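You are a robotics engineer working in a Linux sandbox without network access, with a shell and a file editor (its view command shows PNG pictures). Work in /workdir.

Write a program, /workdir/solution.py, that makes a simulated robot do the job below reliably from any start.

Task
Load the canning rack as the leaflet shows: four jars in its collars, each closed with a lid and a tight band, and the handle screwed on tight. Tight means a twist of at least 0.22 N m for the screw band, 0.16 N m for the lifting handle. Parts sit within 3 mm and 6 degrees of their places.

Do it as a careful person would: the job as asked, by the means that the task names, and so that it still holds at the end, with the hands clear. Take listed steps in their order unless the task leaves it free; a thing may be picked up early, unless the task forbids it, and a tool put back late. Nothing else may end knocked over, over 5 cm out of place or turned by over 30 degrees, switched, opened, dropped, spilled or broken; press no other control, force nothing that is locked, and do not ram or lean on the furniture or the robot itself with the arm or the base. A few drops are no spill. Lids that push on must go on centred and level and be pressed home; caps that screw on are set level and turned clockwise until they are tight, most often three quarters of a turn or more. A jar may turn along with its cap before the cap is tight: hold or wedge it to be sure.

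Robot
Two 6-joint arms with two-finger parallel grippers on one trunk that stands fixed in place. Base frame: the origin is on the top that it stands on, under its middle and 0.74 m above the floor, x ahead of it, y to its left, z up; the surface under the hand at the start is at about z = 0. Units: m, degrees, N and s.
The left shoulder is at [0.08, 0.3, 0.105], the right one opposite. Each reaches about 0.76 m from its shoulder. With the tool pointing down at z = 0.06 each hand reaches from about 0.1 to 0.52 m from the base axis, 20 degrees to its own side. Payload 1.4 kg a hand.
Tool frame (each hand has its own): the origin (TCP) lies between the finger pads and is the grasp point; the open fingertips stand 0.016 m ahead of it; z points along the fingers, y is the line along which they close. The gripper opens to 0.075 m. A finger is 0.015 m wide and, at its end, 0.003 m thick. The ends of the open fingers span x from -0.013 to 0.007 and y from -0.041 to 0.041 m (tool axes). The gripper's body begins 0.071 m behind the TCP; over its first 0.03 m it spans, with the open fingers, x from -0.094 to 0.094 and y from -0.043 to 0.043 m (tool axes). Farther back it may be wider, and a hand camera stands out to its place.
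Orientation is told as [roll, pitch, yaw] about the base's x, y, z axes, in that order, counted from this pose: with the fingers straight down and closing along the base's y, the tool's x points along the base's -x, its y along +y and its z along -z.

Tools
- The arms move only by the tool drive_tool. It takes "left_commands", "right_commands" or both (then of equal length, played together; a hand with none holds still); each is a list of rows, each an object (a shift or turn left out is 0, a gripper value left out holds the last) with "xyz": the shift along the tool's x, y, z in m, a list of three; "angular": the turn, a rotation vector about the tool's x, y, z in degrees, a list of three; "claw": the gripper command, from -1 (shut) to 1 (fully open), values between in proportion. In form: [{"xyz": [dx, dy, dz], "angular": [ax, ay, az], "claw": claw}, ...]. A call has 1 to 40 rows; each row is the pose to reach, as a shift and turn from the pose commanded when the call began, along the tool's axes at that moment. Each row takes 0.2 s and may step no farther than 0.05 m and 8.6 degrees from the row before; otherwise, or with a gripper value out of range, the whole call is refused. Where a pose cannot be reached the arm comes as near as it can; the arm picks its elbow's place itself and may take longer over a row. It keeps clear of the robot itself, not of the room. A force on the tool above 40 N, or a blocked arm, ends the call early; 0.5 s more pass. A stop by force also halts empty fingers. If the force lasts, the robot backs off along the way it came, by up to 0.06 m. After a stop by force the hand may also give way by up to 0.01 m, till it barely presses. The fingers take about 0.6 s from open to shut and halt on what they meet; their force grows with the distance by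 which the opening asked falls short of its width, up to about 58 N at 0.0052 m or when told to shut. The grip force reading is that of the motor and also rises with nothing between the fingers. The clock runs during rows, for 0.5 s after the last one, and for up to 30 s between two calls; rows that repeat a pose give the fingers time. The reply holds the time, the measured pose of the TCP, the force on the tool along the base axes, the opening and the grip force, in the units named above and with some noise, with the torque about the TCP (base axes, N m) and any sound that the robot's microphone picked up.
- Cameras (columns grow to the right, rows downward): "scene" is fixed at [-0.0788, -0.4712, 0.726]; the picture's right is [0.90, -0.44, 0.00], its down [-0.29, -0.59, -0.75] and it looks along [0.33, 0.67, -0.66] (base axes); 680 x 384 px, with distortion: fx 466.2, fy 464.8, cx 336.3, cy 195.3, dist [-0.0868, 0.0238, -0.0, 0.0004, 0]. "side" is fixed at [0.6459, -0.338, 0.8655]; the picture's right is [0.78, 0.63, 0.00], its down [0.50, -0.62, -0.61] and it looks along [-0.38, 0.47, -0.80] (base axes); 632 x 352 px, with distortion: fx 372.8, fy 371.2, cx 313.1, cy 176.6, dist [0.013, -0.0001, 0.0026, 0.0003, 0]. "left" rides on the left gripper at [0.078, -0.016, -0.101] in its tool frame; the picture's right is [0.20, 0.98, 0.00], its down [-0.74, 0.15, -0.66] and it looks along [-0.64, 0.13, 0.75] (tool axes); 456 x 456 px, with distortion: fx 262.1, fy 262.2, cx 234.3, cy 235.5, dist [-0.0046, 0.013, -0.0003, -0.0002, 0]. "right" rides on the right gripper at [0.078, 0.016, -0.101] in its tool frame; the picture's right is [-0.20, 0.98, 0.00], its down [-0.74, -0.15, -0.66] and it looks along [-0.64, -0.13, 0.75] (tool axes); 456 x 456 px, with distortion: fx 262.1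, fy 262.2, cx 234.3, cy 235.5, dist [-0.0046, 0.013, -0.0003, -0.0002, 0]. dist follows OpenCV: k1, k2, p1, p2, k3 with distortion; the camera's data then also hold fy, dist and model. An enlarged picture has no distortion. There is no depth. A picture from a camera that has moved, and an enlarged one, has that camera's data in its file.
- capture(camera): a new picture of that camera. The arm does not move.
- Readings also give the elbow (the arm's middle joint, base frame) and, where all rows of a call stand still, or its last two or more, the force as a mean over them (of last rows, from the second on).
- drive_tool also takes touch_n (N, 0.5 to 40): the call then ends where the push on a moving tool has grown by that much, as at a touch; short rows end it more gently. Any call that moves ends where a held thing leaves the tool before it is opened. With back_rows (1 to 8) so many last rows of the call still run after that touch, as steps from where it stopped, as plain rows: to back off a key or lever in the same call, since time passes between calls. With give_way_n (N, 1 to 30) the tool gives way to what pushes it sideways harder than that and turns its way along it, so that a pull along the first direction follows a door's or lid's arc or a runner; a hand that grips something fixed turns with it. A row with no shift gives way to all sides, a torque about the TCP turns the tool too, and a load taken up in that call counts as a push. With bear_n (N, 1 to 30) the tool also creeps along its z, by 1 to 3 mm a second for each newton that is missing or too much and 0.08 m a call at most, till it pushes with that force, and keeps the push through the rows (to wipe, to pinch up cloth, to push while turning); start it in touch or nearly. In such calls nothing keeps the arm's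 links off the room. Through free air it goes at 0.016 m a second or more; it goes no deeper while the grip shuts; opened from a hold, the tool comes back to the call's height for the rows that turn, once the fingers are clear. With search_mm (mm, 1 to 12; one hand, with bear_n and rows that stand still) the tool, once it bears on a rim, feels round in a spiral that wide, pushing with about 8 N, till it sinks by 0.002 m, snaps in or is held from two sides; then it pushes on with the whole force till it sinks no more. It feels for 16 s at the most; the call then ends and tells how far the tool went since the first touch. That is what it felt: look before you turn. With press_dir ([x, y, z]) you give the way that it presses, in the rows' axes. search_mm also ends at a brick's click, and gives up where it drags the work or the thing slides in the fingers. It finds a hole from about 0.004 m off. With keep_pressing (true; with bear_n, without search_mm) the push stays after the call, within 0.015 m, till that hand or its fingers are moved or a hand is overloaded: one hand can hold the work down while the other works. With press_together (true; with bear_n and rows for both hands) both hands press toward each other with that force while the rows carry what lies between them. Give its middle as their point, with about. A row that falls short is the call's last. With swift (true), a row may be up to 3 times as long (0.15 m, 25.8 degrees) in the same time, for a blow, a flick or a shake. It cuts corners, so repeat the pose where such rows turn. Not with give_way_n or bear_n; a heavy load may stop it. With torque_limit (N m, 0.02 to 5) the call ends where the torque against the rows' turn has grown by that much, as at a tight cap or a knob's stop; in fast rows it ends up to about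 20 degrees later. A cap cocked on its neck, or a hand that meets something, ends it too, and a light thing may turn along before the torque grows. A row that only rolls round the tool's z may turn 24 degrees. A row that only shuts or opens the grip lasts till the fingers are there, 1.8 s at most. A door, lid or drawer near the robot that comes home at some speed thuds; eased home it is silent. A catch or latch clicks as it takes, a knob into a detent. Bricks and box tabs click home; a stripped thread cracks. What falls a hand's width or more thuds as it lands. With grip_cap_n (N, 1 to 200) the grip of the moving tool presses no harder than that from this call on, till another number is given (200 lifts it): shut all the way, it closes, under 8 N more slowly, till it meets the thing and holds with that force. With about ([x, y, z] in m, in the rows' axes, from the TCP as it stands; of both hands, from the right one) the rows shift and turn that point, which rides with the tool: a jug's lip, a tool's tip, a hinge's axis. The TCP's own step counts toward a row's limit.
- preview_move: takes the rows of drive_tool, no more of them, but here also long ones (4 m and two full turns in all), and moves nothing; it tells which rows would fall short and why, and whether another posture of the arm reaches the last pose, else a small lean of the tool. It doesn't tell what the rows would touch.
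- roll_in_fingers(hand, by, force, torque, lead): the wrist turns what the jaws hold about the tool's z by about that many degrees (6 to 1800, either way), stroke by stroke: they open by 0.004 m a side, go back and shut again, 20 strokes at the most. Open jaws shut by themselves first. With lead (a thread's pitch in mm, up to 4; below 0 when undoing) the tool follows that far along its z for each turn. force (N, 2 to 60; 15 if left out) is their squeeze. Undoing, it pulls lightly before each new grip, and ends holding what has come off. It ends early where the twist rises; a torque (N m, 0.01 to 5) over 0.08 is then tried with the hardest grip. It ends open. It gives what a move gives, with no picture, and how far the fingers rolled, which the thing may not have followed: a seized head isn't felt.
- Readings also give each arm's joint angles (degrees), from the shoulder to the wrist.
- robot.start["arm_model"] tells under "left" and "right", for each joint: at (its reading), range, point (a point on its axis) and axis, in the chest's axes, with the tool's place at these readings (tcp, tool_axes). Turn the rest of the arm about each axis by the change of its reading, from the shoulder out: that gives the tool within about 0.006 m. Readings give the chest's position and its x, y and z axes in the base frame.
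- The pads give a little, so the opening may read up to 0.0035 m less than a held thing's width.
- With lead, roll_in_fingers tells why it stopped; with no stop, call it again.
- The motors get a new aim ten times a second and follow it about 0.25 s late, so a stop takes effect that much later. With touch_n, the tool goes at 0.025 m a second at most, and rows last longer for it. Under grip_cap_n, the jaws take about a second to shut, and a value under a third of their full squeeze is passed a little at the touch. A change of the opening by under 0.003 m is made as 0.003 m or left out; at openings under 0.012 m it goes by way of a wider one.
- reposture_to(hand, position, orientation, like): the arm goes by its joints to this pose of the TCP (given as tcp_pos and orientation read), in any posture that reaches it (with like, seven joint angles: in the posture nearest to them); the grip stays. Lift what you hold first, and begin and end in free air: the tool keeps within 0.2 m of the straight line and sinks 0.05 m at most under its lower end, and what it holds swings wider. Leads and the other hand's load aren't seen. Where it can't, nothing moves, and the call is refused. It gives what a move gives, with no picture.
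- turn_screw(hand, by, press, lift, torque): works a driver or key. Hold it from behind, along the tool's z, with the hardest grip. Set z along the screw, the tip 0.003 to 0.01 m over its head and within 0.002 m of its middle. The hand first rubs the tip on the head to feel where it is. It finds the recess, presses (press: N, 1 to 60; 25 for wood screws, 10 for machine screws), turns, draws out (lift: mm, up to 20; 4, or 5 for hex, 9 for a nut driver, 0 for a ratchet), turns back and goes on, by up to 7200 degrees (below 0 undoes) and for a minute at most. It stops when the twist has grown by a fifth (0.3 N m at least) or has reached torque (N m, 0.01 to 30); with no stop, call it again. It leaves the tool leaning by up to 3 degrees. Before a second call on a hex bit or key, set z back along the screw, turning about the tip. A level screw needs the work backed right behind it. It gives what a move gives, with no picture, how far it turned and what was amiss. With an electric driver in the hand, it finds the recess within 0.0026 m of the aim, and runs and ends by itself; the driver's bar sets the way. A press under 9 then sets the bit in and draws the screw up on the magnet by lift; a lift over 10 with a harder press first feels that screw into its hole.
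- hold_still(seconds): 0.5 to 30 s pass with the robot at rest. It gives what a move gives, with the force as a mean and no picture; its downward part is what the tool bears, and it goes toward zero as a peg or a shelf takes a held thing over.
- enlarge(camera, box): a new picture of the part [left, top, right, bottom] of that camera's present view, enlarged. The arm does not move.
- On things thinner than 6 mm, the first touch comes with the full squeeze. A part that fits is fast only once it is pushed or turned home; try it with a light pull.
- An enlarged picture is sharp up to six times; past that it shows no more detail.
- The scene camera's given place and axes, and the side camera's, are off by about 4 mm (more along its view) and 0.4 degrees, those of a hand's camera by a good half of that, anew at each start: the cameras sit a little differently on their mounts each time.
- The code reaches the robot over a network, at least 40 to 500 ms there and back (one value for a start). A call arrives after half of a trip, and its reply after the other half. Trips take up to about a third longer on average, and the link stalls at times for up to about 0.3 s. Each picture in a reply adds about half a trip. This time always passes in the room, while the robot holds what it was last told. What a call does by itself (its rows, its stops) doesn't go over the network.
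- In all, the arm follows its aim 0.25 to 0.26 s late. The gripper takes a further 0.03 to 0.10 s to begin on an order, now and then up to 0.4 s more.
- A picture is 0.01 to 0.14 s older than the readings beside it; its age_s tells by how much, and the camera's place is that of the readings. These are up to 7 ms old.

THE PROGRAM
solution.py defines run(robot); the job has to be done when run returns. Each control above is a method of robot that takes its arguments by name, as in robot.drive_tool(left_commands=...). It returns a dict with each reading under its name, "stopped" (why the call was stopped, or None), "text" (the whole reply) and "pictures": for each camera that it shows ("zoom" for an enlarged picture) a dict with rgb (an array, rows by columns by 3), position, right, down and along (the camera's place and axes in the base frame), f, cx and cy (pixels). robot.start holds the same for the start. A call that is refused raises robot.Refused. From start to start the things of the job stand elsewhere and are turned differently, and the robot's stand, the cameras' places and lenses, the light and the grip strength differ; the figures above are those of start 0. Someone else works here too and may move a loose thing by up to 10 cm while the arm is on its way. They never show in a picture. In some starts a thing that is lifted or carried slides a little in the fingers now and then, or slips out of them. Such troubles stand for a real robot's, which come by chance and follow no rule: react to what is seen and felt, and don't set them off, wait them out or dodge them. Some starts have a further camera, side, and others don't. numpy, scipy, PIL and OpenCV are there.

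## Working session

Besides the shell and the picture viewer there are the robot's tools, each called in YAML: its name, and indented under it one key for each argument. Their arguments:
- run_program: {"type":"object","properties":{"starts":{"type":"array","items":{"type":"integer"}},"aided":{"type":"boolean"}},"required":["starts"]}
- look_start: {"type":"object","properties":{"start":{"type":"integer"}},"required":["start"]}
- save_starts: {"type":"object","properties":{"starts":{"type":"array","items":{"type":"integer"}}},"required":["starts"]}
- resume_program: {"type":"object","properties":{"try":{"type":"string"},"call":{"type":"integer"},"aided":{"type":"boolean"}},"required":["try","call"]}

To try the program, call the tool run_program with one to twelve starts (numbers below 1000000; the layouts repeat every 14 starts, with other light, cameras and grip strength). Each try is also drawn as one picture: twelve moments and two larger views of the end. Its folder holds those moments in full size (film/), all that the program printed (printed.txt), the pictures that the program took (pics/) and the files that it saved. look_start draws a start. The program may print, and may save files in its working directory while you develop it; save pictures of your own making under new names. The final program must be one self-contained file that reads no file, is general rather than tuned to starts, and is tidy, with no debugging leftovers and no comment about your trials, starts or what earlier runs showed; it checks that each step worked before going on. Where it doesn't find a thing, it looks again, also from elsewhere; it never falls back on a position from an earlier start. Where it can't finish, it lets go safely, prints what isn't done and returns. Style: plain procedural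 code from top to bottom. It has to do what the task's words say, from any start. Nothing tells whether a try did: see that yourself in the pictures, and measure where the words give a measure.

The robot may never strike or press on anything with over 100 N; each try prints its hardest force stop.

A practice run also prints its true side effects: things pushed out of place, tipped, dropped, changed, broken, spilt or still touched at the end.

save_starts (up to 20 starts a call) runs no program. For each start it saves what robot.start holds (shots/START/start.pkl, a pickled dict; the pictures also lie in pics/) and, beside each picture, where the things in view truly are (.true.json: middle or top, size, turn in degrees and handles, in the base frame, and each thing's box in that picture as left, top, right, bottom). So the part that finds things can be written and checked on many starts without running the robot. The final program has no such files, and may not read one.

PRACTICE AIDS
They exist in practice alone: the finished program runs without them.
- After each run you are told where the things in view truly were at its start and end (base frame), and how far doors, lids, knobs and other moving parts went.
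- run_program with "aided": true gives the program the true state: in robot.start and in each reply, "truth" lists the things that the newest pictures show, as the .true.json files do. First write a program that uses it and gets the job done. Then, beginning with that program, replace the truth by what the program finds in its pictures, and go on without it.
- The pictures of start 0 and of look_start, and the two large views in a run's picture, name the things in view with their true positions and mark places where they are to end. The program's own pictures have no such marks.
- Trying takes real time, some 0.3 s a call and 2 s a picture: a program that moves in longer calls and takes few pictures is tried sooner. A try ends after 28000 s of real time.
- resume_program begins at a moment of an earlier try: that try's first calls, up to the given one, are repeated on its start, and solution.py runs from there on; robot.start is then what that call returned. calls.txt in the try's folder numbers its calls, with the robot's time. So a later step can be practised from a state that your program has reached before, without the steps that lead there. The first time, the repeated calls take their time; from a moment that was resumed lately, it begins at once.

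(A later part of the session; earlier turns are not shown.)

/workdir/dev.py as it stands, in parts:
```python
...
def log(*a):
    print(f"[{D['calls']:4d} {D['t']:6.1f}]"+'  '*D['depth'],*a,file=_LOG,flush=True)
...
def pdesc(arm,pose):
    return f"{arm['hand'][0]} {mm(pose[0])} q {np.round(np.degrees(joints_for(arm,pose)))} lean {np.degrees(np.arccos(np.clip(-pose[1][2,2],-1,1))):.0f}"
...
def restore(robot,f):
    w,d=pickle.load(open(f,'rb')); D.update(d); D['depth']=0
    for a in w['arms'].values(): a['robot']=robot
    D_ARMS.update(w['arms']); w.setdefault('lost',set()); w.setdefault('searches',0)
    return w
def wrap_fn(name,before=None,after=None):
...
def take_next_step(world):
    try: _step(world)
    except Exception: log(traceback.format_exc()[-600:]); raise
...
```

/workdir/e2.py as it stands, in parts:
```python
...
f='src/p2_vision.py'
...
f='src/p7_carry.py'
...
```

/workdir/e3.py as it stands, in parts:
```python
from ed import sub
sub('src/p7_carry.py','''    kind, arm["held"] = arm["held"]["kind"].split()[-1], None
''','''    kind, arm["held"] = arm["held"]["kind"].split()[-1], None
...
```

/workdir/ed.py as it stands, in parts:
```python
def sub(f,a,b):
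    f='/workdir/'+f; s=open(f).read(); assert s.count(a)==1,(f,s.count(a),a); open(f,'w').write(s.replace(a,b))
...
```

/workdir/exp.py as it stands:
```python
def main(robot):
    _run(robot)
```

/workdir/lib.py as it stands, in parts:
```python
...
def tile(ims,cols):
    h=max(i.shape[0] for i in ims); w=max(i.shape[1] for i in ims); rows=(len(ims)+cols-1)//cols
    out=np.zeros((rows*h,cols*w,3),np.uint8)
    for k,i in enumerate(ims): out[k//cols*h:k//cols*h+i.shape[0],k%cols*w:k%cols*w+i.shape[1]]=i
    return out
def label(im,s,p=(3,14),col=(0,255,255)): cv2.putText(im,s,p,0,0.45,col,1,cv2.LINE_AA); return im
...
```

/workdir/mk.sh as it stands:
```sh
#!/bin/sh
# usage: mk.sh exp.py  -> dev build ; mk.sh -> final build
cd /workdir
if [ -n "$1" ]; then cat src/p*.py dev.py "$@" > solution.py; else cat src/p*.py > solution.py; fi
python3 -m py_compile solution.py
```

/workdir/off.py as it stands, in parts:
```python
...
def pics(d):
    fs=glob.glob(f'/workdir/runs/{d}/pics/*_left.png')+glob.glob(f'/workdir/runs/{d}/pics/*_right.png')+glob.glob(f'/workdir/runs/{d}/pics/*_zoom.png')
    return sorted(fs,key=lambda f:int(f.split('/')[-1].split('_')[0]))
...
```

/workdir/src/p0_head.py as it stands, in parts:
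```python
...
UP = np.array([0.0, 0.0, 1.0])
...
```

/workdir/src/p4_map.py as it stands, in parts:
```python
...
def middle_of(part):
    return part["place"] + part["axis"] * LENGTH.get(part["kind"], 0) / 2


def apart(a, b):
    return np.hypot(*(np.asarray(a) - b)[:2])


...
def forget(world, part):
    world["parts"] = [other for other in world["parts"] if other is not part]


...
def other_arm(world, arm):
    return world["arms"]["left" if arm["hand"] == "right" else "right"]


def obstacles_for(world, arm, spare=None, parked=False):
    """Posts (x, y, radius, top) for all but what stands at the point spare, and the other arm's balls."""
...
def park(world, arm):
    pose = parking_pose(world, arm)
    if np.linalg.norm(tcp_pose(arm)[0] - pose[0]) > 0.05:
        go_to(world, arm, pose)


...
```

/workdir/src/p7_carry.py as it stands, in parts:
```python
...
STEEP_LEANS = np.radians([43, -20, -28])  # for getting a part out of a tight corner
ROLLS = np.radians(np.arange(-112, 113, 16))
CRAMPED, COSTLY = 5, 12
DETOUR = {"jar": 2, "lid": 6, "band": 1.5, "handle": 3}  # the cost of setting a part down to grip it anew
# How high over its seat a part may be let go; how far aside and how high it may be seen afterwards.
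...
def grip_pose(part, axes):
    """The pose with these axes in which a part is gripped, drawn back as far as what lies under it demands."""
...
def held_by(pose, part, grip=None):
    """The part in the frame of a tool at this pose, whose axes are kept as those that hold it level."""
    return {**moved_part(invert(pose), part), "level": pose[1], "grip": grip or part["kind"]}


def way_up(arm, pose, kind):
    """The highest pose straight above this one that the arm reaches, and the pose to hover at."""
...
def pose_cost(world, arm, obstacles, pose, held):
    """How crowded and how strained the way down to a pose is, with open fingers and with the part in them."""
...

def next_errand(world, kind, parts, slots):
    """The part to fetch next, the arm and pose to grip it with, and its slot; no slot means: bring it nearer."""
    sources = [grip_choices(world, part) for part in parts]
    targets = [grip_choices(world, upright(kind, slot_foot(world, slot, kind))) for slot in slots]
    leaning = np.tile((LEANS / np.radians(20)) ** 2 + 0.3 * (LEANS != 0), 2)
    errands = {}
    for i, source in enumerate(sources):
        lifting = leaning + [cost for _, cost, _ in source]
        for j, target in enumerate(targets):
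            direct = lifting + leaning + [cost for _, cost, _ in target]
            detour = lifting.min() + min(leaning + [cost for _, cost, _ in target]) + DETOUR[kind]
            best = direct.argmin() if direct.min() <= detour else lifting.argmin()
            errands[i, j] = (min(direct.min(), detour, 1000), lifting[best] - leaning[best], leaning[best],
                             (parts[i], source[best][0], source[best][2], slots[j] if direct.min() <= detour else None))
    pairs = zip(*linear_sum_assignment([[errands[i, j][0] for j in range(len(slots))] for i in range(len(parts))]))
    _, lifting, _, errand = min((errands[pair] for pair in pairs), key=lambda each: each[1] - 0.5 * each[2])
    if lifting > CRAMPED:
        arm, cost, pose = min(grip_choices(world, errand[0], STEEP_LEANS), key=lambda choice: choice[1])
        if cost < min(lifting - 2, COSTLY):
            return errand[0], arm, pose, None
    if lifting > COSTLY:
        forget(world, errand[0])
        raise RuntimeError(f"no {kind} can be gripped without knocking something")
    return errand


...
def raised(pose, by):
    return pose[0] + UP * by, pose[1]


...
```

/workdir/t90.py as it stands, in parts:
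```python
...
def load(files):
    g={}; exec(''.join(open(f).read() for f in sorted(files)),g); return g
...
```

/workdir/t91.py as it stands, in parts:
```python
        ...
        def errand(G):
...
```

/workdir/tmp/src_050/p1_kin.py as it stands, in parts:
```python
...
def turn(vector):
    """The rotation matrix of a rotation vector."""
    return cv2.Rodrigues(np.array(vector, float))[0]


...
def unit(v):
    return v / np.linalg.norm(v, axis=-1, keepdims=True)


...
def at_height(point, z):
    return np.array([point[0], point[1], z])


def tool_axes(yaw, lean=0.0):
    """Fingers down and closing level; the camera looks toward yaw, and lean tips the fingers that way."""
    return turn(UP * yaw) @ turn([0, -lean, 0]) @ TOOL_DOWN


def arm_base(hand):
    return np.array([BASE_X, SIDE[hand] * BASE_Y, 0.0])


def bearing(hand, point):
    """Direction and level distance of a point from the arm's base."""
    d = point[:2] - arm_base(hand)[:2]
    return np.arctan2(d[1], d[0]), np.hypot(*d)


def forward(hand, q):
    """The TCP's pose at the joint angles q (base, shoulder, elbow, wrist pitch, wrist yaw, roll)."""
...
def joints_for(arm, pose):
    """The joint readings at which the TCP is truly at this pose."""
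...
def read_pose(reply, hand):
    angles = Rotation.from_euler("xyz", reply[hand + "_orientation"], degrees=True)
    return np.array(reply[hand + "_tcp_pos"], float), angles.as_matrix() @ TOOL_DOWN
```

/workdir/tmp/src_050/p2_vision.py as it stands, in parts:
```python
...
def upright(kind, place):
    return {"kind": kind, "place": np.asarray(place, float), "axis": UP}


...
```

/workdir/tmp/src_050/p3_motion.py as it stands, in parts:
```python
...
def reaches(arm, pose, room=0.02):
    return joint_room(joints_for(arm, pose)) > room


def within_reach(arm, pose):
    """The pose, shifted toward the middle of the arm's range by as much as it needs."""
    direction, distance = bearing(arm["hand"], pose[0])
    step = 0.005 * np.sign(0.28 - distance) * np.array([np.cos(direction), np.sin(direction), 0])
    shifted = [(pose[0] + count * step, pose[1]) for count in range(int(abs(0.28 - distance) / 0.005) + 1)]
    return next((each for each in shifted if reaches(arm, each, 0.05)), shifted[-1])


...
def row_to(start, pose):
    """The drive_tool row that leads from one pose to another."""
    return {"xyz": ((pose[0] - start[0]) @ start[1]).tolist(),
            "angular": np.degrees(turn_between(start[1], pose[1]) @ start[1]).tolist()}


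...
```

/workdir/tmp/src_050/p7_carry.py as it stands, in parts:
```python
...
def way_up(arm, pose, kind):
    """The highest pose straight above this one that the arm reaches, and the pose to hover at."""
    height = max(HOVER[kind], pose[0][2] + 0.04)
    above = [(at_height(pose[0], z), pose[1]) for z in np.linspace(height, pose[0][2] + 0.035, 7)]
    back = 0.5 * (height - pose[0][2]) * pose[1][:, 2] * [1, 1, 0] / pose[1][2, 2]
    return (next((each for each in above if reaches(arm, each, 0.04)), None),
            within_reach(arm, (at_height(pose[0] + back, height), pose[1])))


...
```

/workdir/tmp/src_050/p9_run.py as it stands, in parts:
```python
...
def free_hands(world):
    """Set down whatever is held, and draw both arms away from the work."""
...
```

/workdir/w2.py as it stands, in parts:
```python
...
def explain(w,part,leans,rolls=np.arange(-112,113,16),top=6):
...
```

```bash
cd /workdir; tail -40 runs/053_start74/log.txt | cut -c1-230; tail -14 runs/053_start74/all.txt | cut -c1-520; ls runs/053_start74/ckpt; ls runs/053_start74/pics | grep png | tail -8
```

```text
[ 110  461.2] 
    try: _step(world)
         ~~~~~^^^^^^^
  File "solution.py", line 2223, in take_next_step
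    fill_slot(world, kind)
    ~~~~~~~~~^^^^^^^^^^^^^
  File "solution.py", line 1808, in fill_slot
    part, arm, pose, slot = next_errand(world, kind, parts, slots)
                            ~~~~~~~~~~~^^^^^^^^^^^^^^^^^^^^^^^^^^^
  File "solution.py", line 2340, in g
    try: r=f(*a,**k)
           ~^^^^^^^^
  File "solution.py", line 1503, in next_errand
    raise RuntimeError(f"no {kind} can be gripped without knocking something")
RuntimeError: no jar can be gripped without knocking something

[ 110  461.2] Traceback (most recent call last):
  File "solution.py", line 2402, in run
    try: main(Spy(robot))
         ~~~~^^^^^^^^^^^^
  File "solution.py", line 2418, in main
    take_next_step(world); log('load',world['load'])
    ~~~~~~~~~~~~~~^^^^^^^
  File "solution.py", line 2393, in take_next_step
    try: _step(world)
         ~~~~~^^^^^^^
  File "solution.py", line 2223, in take_next_step
    fill_slot(world, kind)
    ~~~~~~~~~^^^^^^^^^^^^^
  File "solution.py", line 1808, in fill_slot
    part, arm, pose, slot = next_errand(world, kind, parts, slots)
                            ~~~~~~~~~~~^^^^^^^^^^^^^^^^^^^^^^^^^^^
  File "solution.py", line 2340, in g
    try: r=f(*a,**k)
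           ~^^^^^^^^
  File "solution.py", line 1503, in next_errand
    raise RuntimeError(f"no {kind} can be gripped without knocking something")
RuntimeError: no jar can be gripped without knocking something

[ 110  461.2] END
[  93  425.1] r 3 [ 0.2  0.3 23.2] -> [144.2 -40.7  17.9] [-0.4, -1.0, 73.4] F [-0.7, -1.9, 1.4] M [-0.04, 0.01, 0.02] w 0.0749 {'touch_n': 6} 
[  94  426.4] r 3 [-0.8 -0.4 12.5] -> [144.4 -41.4  17.7] [-0.4, -0.9, 73.3] F [0.3, 0.8, 1.0] M [-0.02, 0.01, 0.03] w 0.0749 {'touch_n': 6} 
[  95  428.6] r 7 [  -1.2   -1.6 -100.5] -> [143.9 -40.4 118.6] [-0.4, -1.1, 73.4] F [0.0, -1.8, -0.8] M [0.03, -0.02, 0.04] w 0.0749 {} 
[  96  433.8] r 13 [ 290.5 -155.   -56.4] -> [ 208.9 -355.1  167.7] [-1.5, -10.2, -18.4] F [0.7, -0.5, 1.2] M [-0.03, -0.01, 0.02] w 0.0749 {} 
[  97  437.7] l 14 [ 192.6 -237.2  -52.7] -> [275.9 243.2 170.3] [-0.3, -18.1, -13.8] F [-1.9, -0.1, -1.3] M [0.01, 0.02, 0.06] w 0.0749 {} 
[  99  445.7] l 11 [142.  102.4  -2.1] -> [175.6 360.2 134.3] [-3.6, 10.3, 53.9] F [-0.3, -1.2, -0.7] M [0.04, -0.04, -0.03] w 0.0749 {} 
[ 101  450.0] l 4 [40.7 24.1 34.8] -> [131.7 335.3 108.9] [0.0, 16.7, 55.3] F [0.0, -0.2, 0.5] M [0.0, -0.01, 0.04] w 0.0749 {} 
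[ 102  451.4] l 3 [-4.8  0.3 15.4] -> [130.5 335.5  92.7] [0.4, 16.9, 55.6] F [1.7, 0.5, 1.9] M [-0.01, -0.01, 0.03] w 0.0749 {} 
[ 104  453.2] l 2 [ 0.8 -6.5  0. ] -> [133.9 331.2  92.4] [0.5, 16.5, 55.5] F [-0.5, 0.5, -1.2] M [-0.04, 0.01, -0.05] w 0.0749 {} 
[ 105  454.4] l 2 [-0.6 -0.5 -0.4] -> [134.4 331.4  92.5] [0.5, 16.5, 55.5] F [-0.6, 0.5, -0.4] M [0.01, 0.0, 0.0] w 0.0749 {} 
[ 106  455.8] l 2 [-0.3 -0.3 -0.3] -> [135.8 330.9  92.9] [0.2, 16.6, 55.4] F [1.7, 1.2, -0.2] M [0.08, 0.0, -0.01] w 0.0749 {} 
[ 107  457.0] l 2 [-0.1  0.8  0.1] -> [136.1 331.5  92. ] [0.2, 16.5, 55.1] F [-0.6, -0.9, -1.1] M [-0.01, -0.01, 0.02] w 0.0749 {} 
[ 108  458.9] l 4 [-13.1   1.3  45.7] -> [135.1 332.2  66. ] [0.1, 16.6, 55.2] F [1.2, -0.1, 0.8] M [0.02, 0.02, -0.01] w 0.0749 {'touch_n': 6} 
[ 109  461.2] l 7 [-22.1 -17.  -80.1] -> [173.3 359.5 134.8] [-3.4, 10.6, 54.1] F [-1.6, -0.8, -1.7] M [0.03, -0.01, -0.06] w 0.0749 {} 
110.pkl
98.pkl
232_right.png
236_left.png
238_left.png
240_left.png
263_left.png
265_left.png
269_zoom.png
276_left.png
```

```bash
cd /workdir && grep -v "^  File\|^    " runs/053_start74/log.txt | tail -32 | cut -c1-230; python - <<'E'
from off import *
fs=pics('053_start74')[-4:]
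cv2.imwrite('tmp/f74.png',tile([label(cv2.resize(cv2.imread(f),(380,380)),f.split('/')[-1]) for f in fs],4))
from w2 import explain
w,D=pickle.load(open('runs/053_start74/ckpt/98.pkl','rb'))
jar=[p for p in w['parts'] if p['kind']=='jar'][0]; print(jar['place'],w['arms']['left']['errors'])
explain(w,jar,[0,10,-10],top=2); explain(w,jar,[-20,-28,-36],np.arange(-112,113,8),top=8)
E
```

```text
[  95  428.6]   part band [672.2  17.8   0. ] 0.23
[  95  428.6]   part band [ 59.  468.8   0. ] 0.88
[  95  428.6]   part band [534.9 -86.1   0. ] 0.57
[  95  428.6]   part band [196.2  44.    0. ] 0.79
[  95  428.6]   part band [409.7 469.3   0. ] 0.78
[  95  428.6]   part handle [ 131.3 -128.5    9.2] 0.64
[  95  428.6]   part jar [114.2 169.    0. ] 0.62
[  95  428.6]   part jar [136.5 331.9   0. ] 0.6
[  95  428.6]   part jar [ 385.2 -163.9    0. ] 0.7
[  95  428.6]   part lid [276.3 371.3  24. ] 0.64
[  95  428.6]   part lid [289.1 454.2  24. ] 0.62
[  95  428.6]   part lid [262.9 -80.7  24. ] 0.8
[  95  428.6]   part lid [ 224.9 -157.4   24. ] 0.74
[  95  428.6] find_rack_again
[  98  437.7]   track_rack [316.5 230.8   0. ] [ 0.4 -0.7]
[  98  437.7] rack [316.5 230.8   0. ]
[  98  437.7] load ['collar', 'collar', 'collar', 'jar']
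[  98  437.7] CKPT 98 ['collar', 'collar', 'collar', 'jar']
[  98  437.7] errand jar [136.5 331.9   0. ] l [137.5 333.3  44.7] q [ 41. -11. 140.  68.   4. -14.] lean 20 slot None cpu 2.2
[ 103  451.4]   fit jar@[134.  330.2   0. ] sc 0.69 err [-1.1 -0.3  0. ] tilt 0 yaw 61.0 moved [ 3.4 -3.9  0. ]
[ 103  451.4]   fit upturned jar@[131.5 331.7   0. ] sc 0.37 err [-3.6  1.1  0. ] tilt 0 yaw 61.0 moved [ 0.9 -2.4  0. ]
[ 107  457.0]   settle left 1.4
[ 110  461.2] pick_up False l [173.3 359.5 134.8] q [ 41. -12. 116.  85.   6. -13.] lean 14 F [-1.6, -0.8, -1.7] M [0.03, -0.01, -0.06] w 0.0749 g 0.1
[ 110  461.2] load ['collar', 'collar', 'collar', 'jar']
[ 110  461.2] CKPT 110 ['collar', 'collar', 'collar', 'jar']
[ 110  461.2] 
RuntimeError: no jar can be gripped without knocking something

[ 110  461.2] Traceback (most recent call last):
RuntimeError: no jar can be gripped without knocking something

[ 110  461.2] END
[0.136 0.332 0.   ] [ 0.001 -0.003  0.009  0.058  0.008  0.015  0.001 -0.012  0.006  0.001 -0.002  0.002  0.001 -0.    -0.    -0.002 -0.   ]
15.1 0.34 left -10 32 [ 38. -23. 143.  66.   2. -17.] [ -5. 146. 111.  -4.] [array([ 12., 146., 131.,   0.]), array([ 38., 172., 159.,  27.])]
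16.8 0.3 left -10 48 [ 46. -25. 144.  66.   3. -26.] [  2. 159. 124.  -2.] [array([  2., 159., 139., -13.]), array([ 33., 189., 174.,  21.])]
7.3 0.36 left -20 32 [ 41. -11. 140.  68.   4. -14.] [  6. 165. 130.  -4.] [array([ 11., 165., 144.,  -2.]), array([ 57., 194., 180.,  34.])]
7.4 0.29 left -36 32 [ 43.   7. 134.  71.   6. -10.] [  8. 172. 152.   3.] [array([  9., 172., 152.,  -2.]), array([ 83.,  76., 105.,  76.])]
7.5 0.33 left -28 32 [ 42.  -2. 137.  69.   5. -12.] [ 10. 173. 146.  -1.] [array([ 10., 173., 153.,  -3.]), array([ 75., 210., 198.,  38.])]
7.5 0.29 left -36 24 [ 38.   8. 133.  71.   4.  -8.] [  1. 176. 158.   0.] [array([ 15., 176., 158.,   4.]), array([ 76., 197., 188.,  28.])]
7.7 0.33 left -28 24 [ 37.  -1. 136.  69.   4.  -9.] [ 15. 176. 144.  -6.] [array([ 15., 176., 158.,   3.]), array([ 61., 187., 174.,  25.])]
9.1 0.28 left -36 8 [ 28.   9. 132.  72.   1.  -3.] [  6. 173. 158.  -6.] [array([ 26., 173., 167.,  -2.]), array([ 62., 168., 156.,  15.])]
9.5 0.28 left -36 16 [ 33.   8. 133.  72.   3.  -6.] [  1. 180. 160.  -3.] [array([ 20., 180., 163.,   2.]), array([ 62., 176., 165.,  18.])]
10.5 0.28 left -36 0 [ 23.   9. 132.  72.  -1.  -1.] [ 10. 163. 155.  -9.] [array([ 31., 163., 162.,  -4.]), array([ 66., 165., 153.,  14.])]
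```

View /workdir/tmp/f74.png

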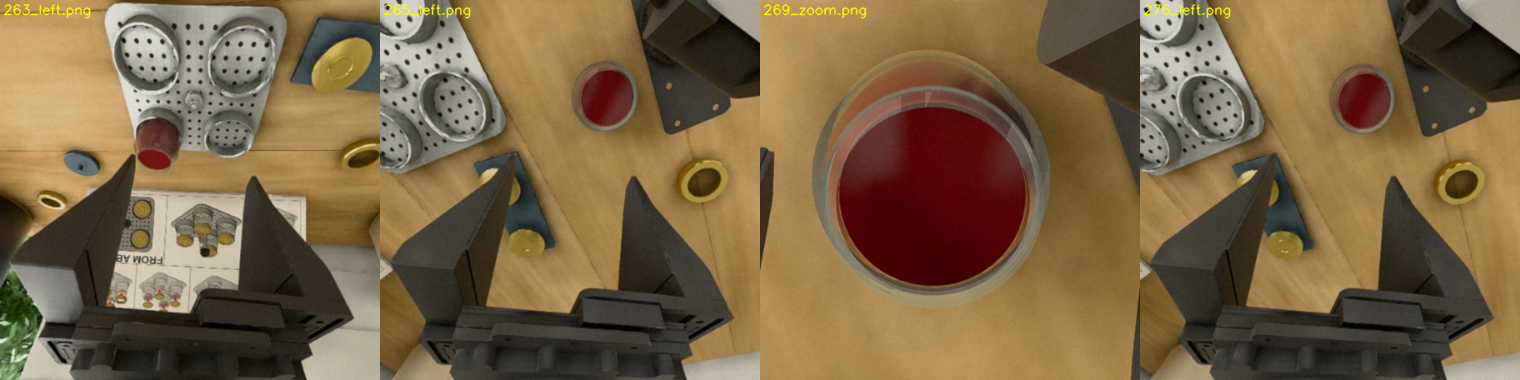

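```bash
cd /workdir && tail -2 runs/053_start74/calls.txt; head -2 runs/053_start74/calls.txt; cat > exp74b.py <<'E'
def main(robot):
    world=restore(robot,'/workdir/runs/053_start74/ckpt/110.pkl'); arm=world['arms']['left']
    arm['reply'].update(robot.hold_still(seconds=0.5))
    jar=upright('jar',np.array([0.135,0.3305,0]))
    start=read_pose(arm['reply'],'left'); obs=obstacles_for(world,arm,jar['place'],parked=True)
    shown=0
    for lean,roll in product((-10,-20,-28,-36,-44),(-48,-32,-16,0,16,24,32,40,48,64)):
        held=held_by(grip_pose(jar,tool_axes(0,np.radians(lean))),jar)
        axes=turn(UP*(bearing('left',jar['place'])[0]+np.radians(roll)))@held['level']; pose=(jar['place']-axes@middle_of(held),axes)
        rows=[row_to(start,forward('left',joints_for(arm,raised(pose,z)))) for z in (0.05,0.03,0.02,0.01,0)]
        r=robot.preview_move(left_commands=rows)
        if shown<2: log(r.keys(),r['text']); shown+=1
        log(lean,roll,round(pose_cost(world,arm,obs,pose,held),1),r['text'].split('time_s')[0].replace('\n',' ')[:420])
E
./mk.sh exp74b.py
```

```text
232 461.2 s drive_tool
233 461.5 s capture
1 2.1 s drive_tool
2 3.6 s drive_tool
```

resume_program:
  try: "053_start74"
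  call: 233
  aided: true

```text
start 74: the program ran to its end; ended at 479 s after 51 calls; force stops 0; side effects: none; picture: runs/054_start74/film.png
truly, at the start (base frame, m): canning rack middle [0.328, 0.231, 0.012], turned -4.0 degrees; currant jelly jar middle [0.124, 0.168, 0.032], turned 58.0 degrees; sealing lid middle [0.3, 0.453, 0.026], turned -98.0 degrees; currant jelly jar middle [0.183, 0.374, 0.032], turned 57.0 degrees; sealing lid middle [0.288, 0.37, 0.026], turned -98.0 degrees; currant jelly jar middle [0.083, -0.061, 0.032], turned 176.0 degrees; sealing lid middle [0.273, -0.08, 0.026], turned -115.0 degrees; currant jelly jar middle [0.398, -0.165, 0.032], turned 87.0 degrees; sealing lid middle [0.238, -0.157, 0.026], turned -115.0 degrees; lifting handle middle [0.146, -0.182, 0.012], turned 178.0 degrees; screw band middle [0.07, 0.466, 0.007], turned -37.0 degrees; screw band middle [0.421, 0.467, 0.007], turned 97.0 degrees; screw band middle [0.207, 0.044, 0.007], turned -105.0 degrees; screw band middle [0.55, -0.085, 0.007], turned 163.0 degrees; lid stand middle [0.294, 0.412, 0.012], turned -98.0 degrees; enamel canning pot middle [0.585, -0.3, 0.083], turned -90.0 degrees
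truly, at the end (base frame, m): canning rack middle [0.328, 0.231, 0.012], turned -4.0 degrees; currant jelly jar middle [0.124, 0.168, 0.032], turned 58.0 degrees; sealing lid middle [0.3, 0.453, 0.026], turned -98.0 degrees; currant jelly jar middle [0.147, 0.33, 0.032], turned 61.0 degrees; sealing lid middle [0.288, 0.37, 0.026], turned -98.0 degrees; currant jelly jar middle [0.37, 0.183, 0.036], turned 83.0 degrees; sealing lid middle [0.273, -0.08, 0.026], turned -115.0 degrees; currant jelly jar middle [0.398, -0.165, 0.032], turned 87.0 degrees; sealing lid middle [0.238, -0.157, 0.026], turned -115.0 degrees; lifting handle middle [0.146, -0.182, 0.012], turned 178.0 degrees; screw band middle [0.07, 0.466, 0.007], turned -37.0 degrees; screw band middle [0.421, 0.467, 0.007], turned 97.0 degrees; screw band middle [0.207, 0.044, 0.007], turned -105.0 degrees; screw band middle [0.55, -0.085, 0.007], turned 163.0 degrees; lid stand middle [0.294, 0.412, 0.012], turned -98.0 degrees; lid stand middle [0.256, -0.119, 0.012], turned -115.0 degrees
```

```bash
cd /workdir; cut -c1-460 runs/054_start74/log.txt | head -70
```

```text
[ 112  462.9] dict_keys(['stopped', 'text', 'left hand would fall short', 'truth', 'pictures']) left hand would fall short: row 1, 2, 3, 4, 5 (row 1: the arm would meet the robot's body; short by 0.004 m and 5.0 degrees; no clear posture reaches the last pose from here; it does with the tool turned by [-14.0, 6.0, 2.0] degrees about the base axes)
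[ 112  462.9] -10 -48 34.4 left hand would fall short: row 1, 2, 3, 4, 5 (row 1: the arm would meet the robot's body; short by 0.004 m and 5.0 degrees; no clear posture reaches the last pose from here; it does with the tool turned by [-14.0, 6.0, 2.0] degrees about the base axes)
[ 113  462.9] dict_keys(['stopped', 'text', 'left hand would fall short', 'truth', 'pictures']) left hand would fall short: row 1, 2, 3, 4, 5 (row 1: the arm would meet the robot's body; short by 0.007 m and 7.0 degrees; no clear posture reaches the last pose from here; it does with the tool turned by [-29.0, 5.0, 4.0] degrees about the base axes)
[ 113  462.9] -10 -32 55.8 left hand would fall short: row 1, 2, 3, 4, 5 (row 1: the arm would meet the robot's body; short by 0.007 m and 7.0 degrees; no clear posture reaches the last pose from here; it does with the tool turned by [-29.0, 5.0, 4.0] degrees about the base axes)
[ 114  462.9] -10 -16 69.9 left hand would fall short: row 1, 2, 3, 4, 5 (row 1: the arm would meet the robot's body; short by 0.012 m and 9.0 degrees; no clear posture reaches the last pose from here; it does with the tool turned by [-23.0, 18.0, 3.0] degrees about the base axes)
[ 115  462.9] -10 0 58.4 left hand would fall short: row 1, 2, 3, 4, 5 (row 1: the arm would meet the robot's body; short by 0.004 m and 2.0 degrees; no clear posture reaches the last pose from here; it does with the tool turned by [-12.0, 28.0, 0.0] degrees about the base axes)
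[ 116  462.9] -10 16 38.7 left hand would fall short: row 4, 5 (row 4: the arm would meet the robot's body; short by 0.013 m and 0.0 degrees; no clear posture reaches the last pose from here; it does with the tool turned by [-9.0, 12.0, 0.0] degrees about the base axes)
[ 117  462.9] -10 24 29.3 every row is in reach
[ 118  462.9] -10 32 18.7 every row is in reach
[ 119  462.9] -10 40 14.4 left hand would fall short: row 5 (row 5: the arm would meet the robot's body; short by 0.013 m and 0.0 degrees; no clear posture reaches the last pose from here; it does with the tool turned by [-5.0, 14.0, -1.0] degrees about the base axes)
[ 120  462.9] -10 48 21.5 left hand would fall short: row 1, 2, 3, 4, 5 (row 1: the arm would meet the robot's body; short by 0.006 m and 2.0 degrees; no clear posture reaches the last pose from here; it does with the tool turned by [-7.0, 13.0, -1.0] degrees about the base axes)
[ 121  462.9] -10 64 36.5 left hand would fall short: row 1, 2, 3, 4, 5 (row 1: the arm would meet the robot's body; short by 0.015 m and 8.0 degrees; no clear posture reaches the last pose from here)
[ 122  462.9] -20 -48 30.5 left hand would fall short: row 1, 2, 3, 4, 5 (row 1: the arm would meet the robot's body; short by 0.003 m and 4.0 degrees; no clear posture reaches the last pose from here; it does with the tool turned by [-26.0, 12.0, 9.0] degrees about the base axes)
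[ 123  462.9] -20 -32 42.2 left hand would fall short: row 2, 3, 4, 5 (row 2: the arm would meet the robot's body; short by 0.021 m and 1.0 degrees; no clear posture reaches the last pose from here; it does with the tool turned by [-28.0, 4.0, 9.0] degrees about the base axes)
[ 124  462.9] -20 -16 45.3 left hand would fall short: row 1, 2, 3, 4, 5 (row 1: the arm would meet the robot's body; short by 0.006 m and 5.0 degrees; no clear posture reaches the last pose from here; it does with the tool turned by [-23.0, 19.0, 7.0] degrees about the base axes)
[ 125  462.9] -20 0 36.8 left hand would fall short: row 2, 3, 4, 5 (row 2: the arm would meet the robot's body; short by 0.017 m and 0.0 degrees; no clear posture reaches the last pose from here; it does with the tool turned by [-6.0, 14.0, 0.0] degrees about the base axes)
[ 126  462.9] -20 16 24.2 left hand would fall short: row 4, 5 (row 4: the arm would meet the robot's body; short by 0.004 m and 0.0 degrees; no clear posture reaches the last pose from here; it does with the tool turned by [-9.0, 12.0, 0.0] degrees about the base axes)
[ 127  462.9] -20 24 16.9 every row is in reach
[ 128  462.9] -20 32 10.5 every row is in reach
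[ 129  462.9] -20 40 15.3 left hand would fall short: row 4, 5 (row 4: the arm would meet the robot's body; short by 0.011 m and 0.0 degrees; no clear posture reaches the last pose from here; it does with the tool turned by [14.0, 4.0, -3.0] degrees about the base axes)
[ 130  462.9] -20 48 23.1 left hand would fall short: row 1, 2, 3, 4, 5 (row 1: the arm would meet the robot's body; short by 0.007 m and 2.0 degrees; no clear posture reaches the last pose from here)
[ 131  462.9] -20 64 36.4 left hand would fall short: row 1, 2, 3, 4, 5 (row 1: the arm would meet the robot's body; short by 0.017 m and 8.0 degrees; no clear posture reaches the last pose from here)
[ 132  462.9] -28 -48 29.9 left hand would fall short: row 1, 2, 3, 4, 5 (row 1: the arm would meet the robot's body; short by 0.003 m and 3.0 degrees; no clear posture reaches the last pose from here; it does with the tool turned by [-12.0, 6.0, 6.0] degrees about the base axes)
[ 133  462.9] -28 -32 30.3 left hand would fall short: row 2, 3, 4, 5 (row 2: the arm would meet the robot's body; short by 0.017 m and 0.0 degrees; no clear posture reaches the last pose from here; it does with the tool turned by [-8.0, 12.0, 5.0] degrees about the base axes)
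[ 134  462.9] -28 -16 28.4 left hand would fall short: row 2, 3, 4, 5 (row 2: the arm would meet the robot's body; short by 0.02 m and 0.0 degrees; no clear posture reaches the last pose from here; it does with the tool turned by [-11.0, 9.0, 5.0] degrees about the base axes)
[ 135  462.9] -28 0 21.2 left hand would fall short: row 3, 4, 5 (row 3: the arm would meet the robot's body; short by 0.012 m and 0.0 degrees; no clear posture reaches the last pose from here; it does with the tool turned by [-13.0, 6.0, 5.0] degrees about the base axes)
[ 136  462.9] -28 16 14.5 every row is in reach
[ 137  462.9] -28 24 10.8 every row is in reach
[ 138  462.9] -28 32 11.3 every row is in reach
[ 139  462.9] -28 40 17.2 left hand would fall short: row 3, 4, 5 (row 3: the arm would meet the robot's body; short by 0.005 m and 0.0 degrees; no clear posture reaches the last pose from here)
[ 140  462.9] -28 48 25.4 left hand would fall short: row 1, 2, 3, 4, 5 (row 1: the arm would meet the robot's body; short by 0.008 m and 3.0 degrees; no clear posture reaches the last pose from here)
[ 141  462.9] -28 64 36.4 left hand would fall short: row 1, 2, 3, 4, 5 (row 1: the arm would meet the robot's body; short by 0.017 m and 9.0 degrees; no clear posture reaches the last pose from here)
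[ 142  462.9] -36 -48 26.3 left hand would fall short: row 1, 2, 3, 4, 5 (row 1: the arm would meet the robot's body; short by 0.004 m and 5.0 degrees; no clear posture reaches the last pose from here; it does with the tool turned by [-11.0, 5.0, 8.0] degrees about the base axes)
[ 143  462.9] -36 -32 23.2 left hand would fall short: row 2, 3, 4, 5 (row 2: the arm would meet the robot's body; short by 0.005 m and 0.0 degrees; no clear posture reaches the last pose from here; it does with the tool turned by [-12.0, 2.0, 8.0] degrees about the base axes)
[ 144  462.9] -36 -16 18.6 left hand would fall short: row 2, 3, 4, 5 (row 2: the arm would meet the robot's body; short by 0.006 m and 0.0 degrees; no clear posture reaches the last pose from here; it does with the tool turned by [-12.0, -2.0, 8.0] degrees about the base axes)
[ 145  462.9] -36 0 11.9 every row is in reach
[ 146  462.9] -36 16 11.9 every row is in reach
[ 147  462.9] -36 24 10.0 every row is in reach
[ 148  462.9] -36 32 11.1 left hand would fall short: row 3, 4, 5 (row 3: the arm would meet the robot's body; short by 0.012 m and 0.0 degrees; another posture of the arm reaches the last pose)
[ 149  462.9] -36 40 16.1 left hand would fall short: row 2, 3, 4, 5 (row 2: the arm would meet the robot's body; short by 0.004 m and 0.0 degrees; no clear posture reaches the last pose from here)
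[ 150  462.9] -36 48 23.6 left hand would fall short: row 1, 2, 3, 4, 5 (row 1: the arm would meet the robot's body; short by 0.009 m and 4.0 degrees; no clear posture reaches the last pose from here)
[ 151  462.9] -36 64 35.8 left hand would fall short: row 1, 2, 3, 4, 5 (row 1: the arm would meet the robot's body; short by 0.02 m and 11.0 degrees; no clear posture reaches the last pose from here)
[ 152  462.9] -44 -48 21.1 left hand would fall short: row 1, 2, 3, 4, 5 (row 1: the arm would meet the robot's body; short by 0.005 m and 6.0 degrees; no clear posture reaches the last pose from here; it does with the tool turned by [-10.0, 5.0, 10.0] degrees about the base axes)
[ 153  462.9] -44 -32 21.5 every row is in reach
[ 154  462.9] -44 -16 23.9 every row is in reach
[ 155  462.9] -44 0 10.0 every row is in reach
[ 156  462.9] -44 16 11.0 every row is in reach
[ 157  462.9] -44 24 13.2 left hand would fall short: row 3, 4, 5 (row 3: the arm would meet the robot's body; short by 0.012 m and 0.0 degrees; another posture of the arm reaches the last pose)
[ 158  462.9] -44 32 9.3 left hand would fall short: row 2, 3, 4, 5 (row 2: the arm would meet the robot's body; short by 0.007 m and 0.0 degrees; no clear posture reaches the last pose from here; it does with the tool turned by [13.0, 0.0, -7.0] degrees about the base axes)
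[ 159  462.9] -44 40 13.6 left hand would fall short: row 1, 2, 3, 4, 5 (row 1: the arm would meet the robot's body; short by 0.003 m and 1.0 degrees; no clear posture reaches the last pose from here)
[ 160  462.9] -44 48 20.0 left hand would fall short: row 1, 2, 3, 4, 5 (row 1: the arm would meet the robot's body; short by 0.012 m and 6.0 degrees; no clear posture reaches the last pose from here)
[ 161  462.9] -44 64 35.5 left hand would fall short: row 1, 2, 3, 4, 5 (row 1: the arm would meet the robot's body; short by 0.021 m and 13.0 degrees; no clear posture reaches the last pose from here)
[ 161  462.9] END
```

```bash
cd /workdir && cp tmp/src_050/p0_head.py tmp/src_050/p4_map.py tmp/src_050/p7_carry.py src/ && python - <<'E'
from ed import *
f='src/p7_carry.py'
sub(f,'''ROLLS = np.radians(np.arange(-112, 113, 16))
COSTLY = 12
''','''STEEP_LEANS = np.radians([43, -28, -36])  # for getting a part out of a tight corner
ROLLS = np.radians(np.arange(-112, 113, 16))
CRAMPED, COSTLY = 5, 12
''')
sub(f,'''    return (next((each for each in above if reaches(arm, each, 0.04)), None),
            within_reach(arm, (at_height(pose[0] + back, height), pose[1])))
''','''    hover = at_height(pose[0] + back, height), pose[1]
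    if not reaches(arm, hover):  # at that height the wrist cannot keep the fingers slanting far toward the arm's base
        outward = turn(UP * bearing(arm["hand"], pose[0])[0])[:, 0]
        tip = max(-np.arcsin(pose[1][:, 2] @ outward) - np.radians(10), 0)
        hover = hover[0], turn(tip * np.cross(outward, UP)) @ pose[1]
    return next((each for each in above if reaches(arm, each, 0.04)), None), within_reach(arm, hover)
''')
sub(f,'''def next_errand(world''','''def guard_allows(arm, pose, kind):
    """Whether the robot, which keeps clear of itself, lets the hand come down to a pose and a little beyond."""
    hand = arm["hand"]
    beyond = pose[0] + 0.004 * unit(arm_base(hand) - pose[0]), pose[1]
    rows = [row_to(read_pose(arm["reply"], hand), forward(hand, joints_for(arm, each)))
            for each in (*way_up(arm, pose, kind)[::-1], beyond)]
    return f"{hand} hand would fall short" not in arm["robot"].preview_move(**{hand + "_commands": rows})


def steep_grip(world, part, limit):
    """The arm and pose for gripping a part in a tight corner at a cost under the limit, or None."""
    choices = []
    for arm in world["arms"].values():
        obstacles = obstacles_for(world, arm, part["place"], parked=True)
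        for lean, roll in product(STEEP_LEANS, np.radians(np.arange(-112, 113, 8))):
            pose = grip_pose(part, tool_axes(bearing(arm["hand"], part["place"])[0] + roll, lean))
            choices.append((pose_cost(world, arm, obstacles, pose, held_by(pose, part)), arm, pose))
    for cost, arm, pose in sorted(choices, key=lambda choice: choice[0]):
        if cost < limit:
            park(world, other_arm(world, arm))
            if guard_allows(arm, pose, part["kind"]):
                return arm, pose
    return None


def next_errand(world''')
sub(f,'''    if lifting > COSTLY:
        forget(world, errand[0])''','''    steep = lifting > CRAMPED and steep_grip(world, errand[0], min(lifting - 2, 1.5 * COSTLY))
    if steep:
        return errand[0], *steep, None
    if lifting > COSTLY:
        forget(world, errand[0])''')
E
cat >> dev.py <<'E'
wrap_fn('guard_allows',None,lambda r,arm,pose,k:log('guard',r,pdesc(arm,pose)))
E
cat > exp74c.py <<'E'
def main(robot):
    world=restore(robot,'/workdir/runs/053_start74/ckpt/110.pkl'); world['failed']=[]
    world['arms']['left']['reply'].update(robot.hold_still(seconds=0.5))
    free_hands(world)
    world['parts']=[p for p in world['parts'] if p['kind']!='jar' or apart(p['place'],arm_base('left'))<0.11]
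    for _ in range(4):
        take_next_step(world); log('load',world['load'])
        if world['load'].count('jar')>1: break
E
./mk.sh exp74c.py; grep -n capture runs/050_start66/calls.txt | head -34 | cut -d: -f2 | tr '\n' ';'; python - <<'E'
from off import *
fs=pics('050_start73'); nums=[int(f.split('/')[-1].split('_')[0]) for f in fs]
sel=[]
for n in (1463,2054,2176,2306):
    i=nums.index(n); sel+=fs[i-1:i+2]
cv2.imwrite('tmp/f73.png',tile([label(cv2.resize(cv2.imread(f),(240,240)),f.split('/')[-1]) for f in sel],6))
E
```

```text
3 4.1 s capture;5 7.1 s capture;7 9.7 s capture;9 12.4 s capture;11 15.3 s capture;13 18.1 s capture;15 21.0 s capture;17 24.1 s capture;19 26.9 s capture;21 29.7 s capture;23 32.5 s capture;25 35.3 s capture;27 38.0 s capture;29 40.5 s capture;31 43.2 s capture;33 45.8 s capture;36 55.3 s capture;39 60.5 s capture;42 65.7 s capture;45 71.0 s capture;48 76.0 s capture;52 86.5 s capture;55 91.6 s capture;58 96.9 s capture;61 102.3 s capture;64 107.5 s capture;74 146.0 s capture;76 150.3 s capture;78 154.1 s capture;89 180.5 s capture;102 204.2 s capture;115 229.2 s capture;124 248.1 s capture;136 272.4 s capture;
```

resume_program:
  try: "053_start74"
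  call: 233
  aided: true

```text
start 74: the program ran to its end; ended at 468 s after 4 calls; force stops 0; side effects: none; picture: runs/055_start74/film.png
truly, at the start (base frame, m): canning rack middle [0.328, 0.231, 0.012], turned -4.0 degrees; currant jelly jar middle [0.124, 0.168, 0.032], turned 58.0 degrees; sealing lid middle [0.3, 0.453, 0.026], turned -98.0 degrees; currant jelly jar middle [0.183, 0.374, 0.032], turned 57.0 degrees; sealing lid middle [0.288, 0.37, 0.026], turned -98.0 degrees; currant jelly jar middle [0.083, -0.061, 0.032], turned 176.0 degrees; sealing lid middle [0.273, -0.08, 0.026], turned -115.0 degrees; currant jelly jar middle [0.398, -0.165, 0.032], turned 87.0 degrees; sealing lid middle [0.238, -0.157, 0.026], turned -115.0 degrees; lifting handle middle [0.146, -0.182, 0.012], turned 178.0 degrees; screw band middle [0.07, 0.466, 0.007], turned -37.0 degrees; screw band middle [0.421, 0.467, 0.007], turned 97.0 degrees; screw band middle [0.207, 0.044, 0.007], turned -105.0 degrees; screw band middle [0.55, -0.085, 0.007], turned 163.0 degrees; lid stand middle [0.294, 0.412, 0.012], turned -98.0 degrees; enamel canning pot middle [0.585, -0.3, 0.083], turned -90.0 degrees
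truly, at the end (base frame, m): canning rack middle [0.328, 0.231, 0.012], turned -4.0 degrees; currant jelly jar middle [0.124, 0.168, 0.032], turned 58.0 degrees; sealing lid middle [0.3, 0.453, 0.026], turned -98.0 degrees; currant jelly jar middle [0.147, 0.33, 0.032], turned 61.0 degrees; sealing lid middle [0.288, 0.37, 0.026], turned -98.0 degrees; currant jelly jar middle [0.37, 0.183, 0.036], turned 83.0 degrees; sealing lid middle [0.273, -0.08, 0.026], turned -115.0 degrees; currant jelly jar middle [0.398, -0.165, 0.032], turned 87.0 degrees; sealing lid middle [0.238, -0.157, 0.026], turned -115.0 degrees; lifting handle middle [0.146, -0.182, 0.012], turned 178.0 degrees; screw band middle [0.07, 0.466, 0.007], turned -37.0 degrees; screw band middle [0.421, 0.467, 0.007], turned 97.0 degrees; screw band middle [0.207, 0.044, 0.007], turned -105.0 degrees; screw band middle [0.55, -0.085, 0.007], turned 163.0 degrees; lid stand middle [0.294, 0.412, 0.012], turned -98.0 degrees; lid stand middle [0.256, -0.119, 0.012], turned -115.0 degrees
EXC RuntimeError('no jar can be gripped without knocking something')
```

```bash
cd /workdir; cut -c1-200 runs/055_start74/log.txt | head -60
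```

```text
[ 112  465.1] CKPT 112 ['collar', 'collar', 'collar', 'jar']
[ 113  465.1]   guard False l [132.2 337.   44. ] q [ 42.   7. 134.  71.   4.  -8.] lean 36
[ 114  465.1]   guard False l [132.5 336.7  44. ] q [ 37.   7. 134.  72.   2.  -5.] lean 36
[ 114  465.1] 
    try: _step(world)
         ~~~~~^^^^^^^
  File "solution.py", line 2246, in take_next_step
    fill_slot(world, kind)
    ~~~~~~~~~^^^^^^^^^^^^^
  File "solution.py", line 1831, in fill_slot
    part, arm, pose, slot = next_errand(world, kind, parts, slots)
                            ~~~~~~~~~~~^^^^^^^^^^^^^^^^^^^^^^^^^^^
  File "solution.py", line 2363, in g
    try: r=f(*a,**k)
           ~^^^^^^^^
  File "solution.py", line 1526, in next_errand
    raise RuntimeError(f"no {kind} can be gripped without knocking something")
RuntimeError: no jar can be gripped without knocking something

[ 114  465.1] Traceback (most recent call last):
  File "solution.py", line 2425, in run
    try: main(Spy(robot))
         ~~~~^^^^^^^^^^^^
  File "solution.py", line 2439, in main
    take_next_step(world); log('load',world['load'])
    ~~~~~~~~~~~~~~^^^^^^^
  File "solution.py", line 2416, in take_next_step
    try: _step(world)
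         ~~~~~^^^^^^^
  File "solution.py", line 2246, in take_next_step
    fill_slot(world, kind)
    ~~~~~~~~~^^^^^^^^^^^^^
  File "solution.py", line 1831, in fill_slot
    part, arm, pose, slot = next_errand(world, kind, parts, slots)
                            ~~~~~~~~~~~^^^^^^^^^^^^^^^^^^^^^^^^^^^
  File "solution.py", line 2363, in g
    try: r=f(*a,**k)
           ~^^^^^^^^
  File "solution.py", line 1526, in next_errand
    raise RuntimeError(f"no {kind} can be gripped without knocking something")
RuntimeError: no jar can be gripped without knocking something

[ 114  465.1] END
```

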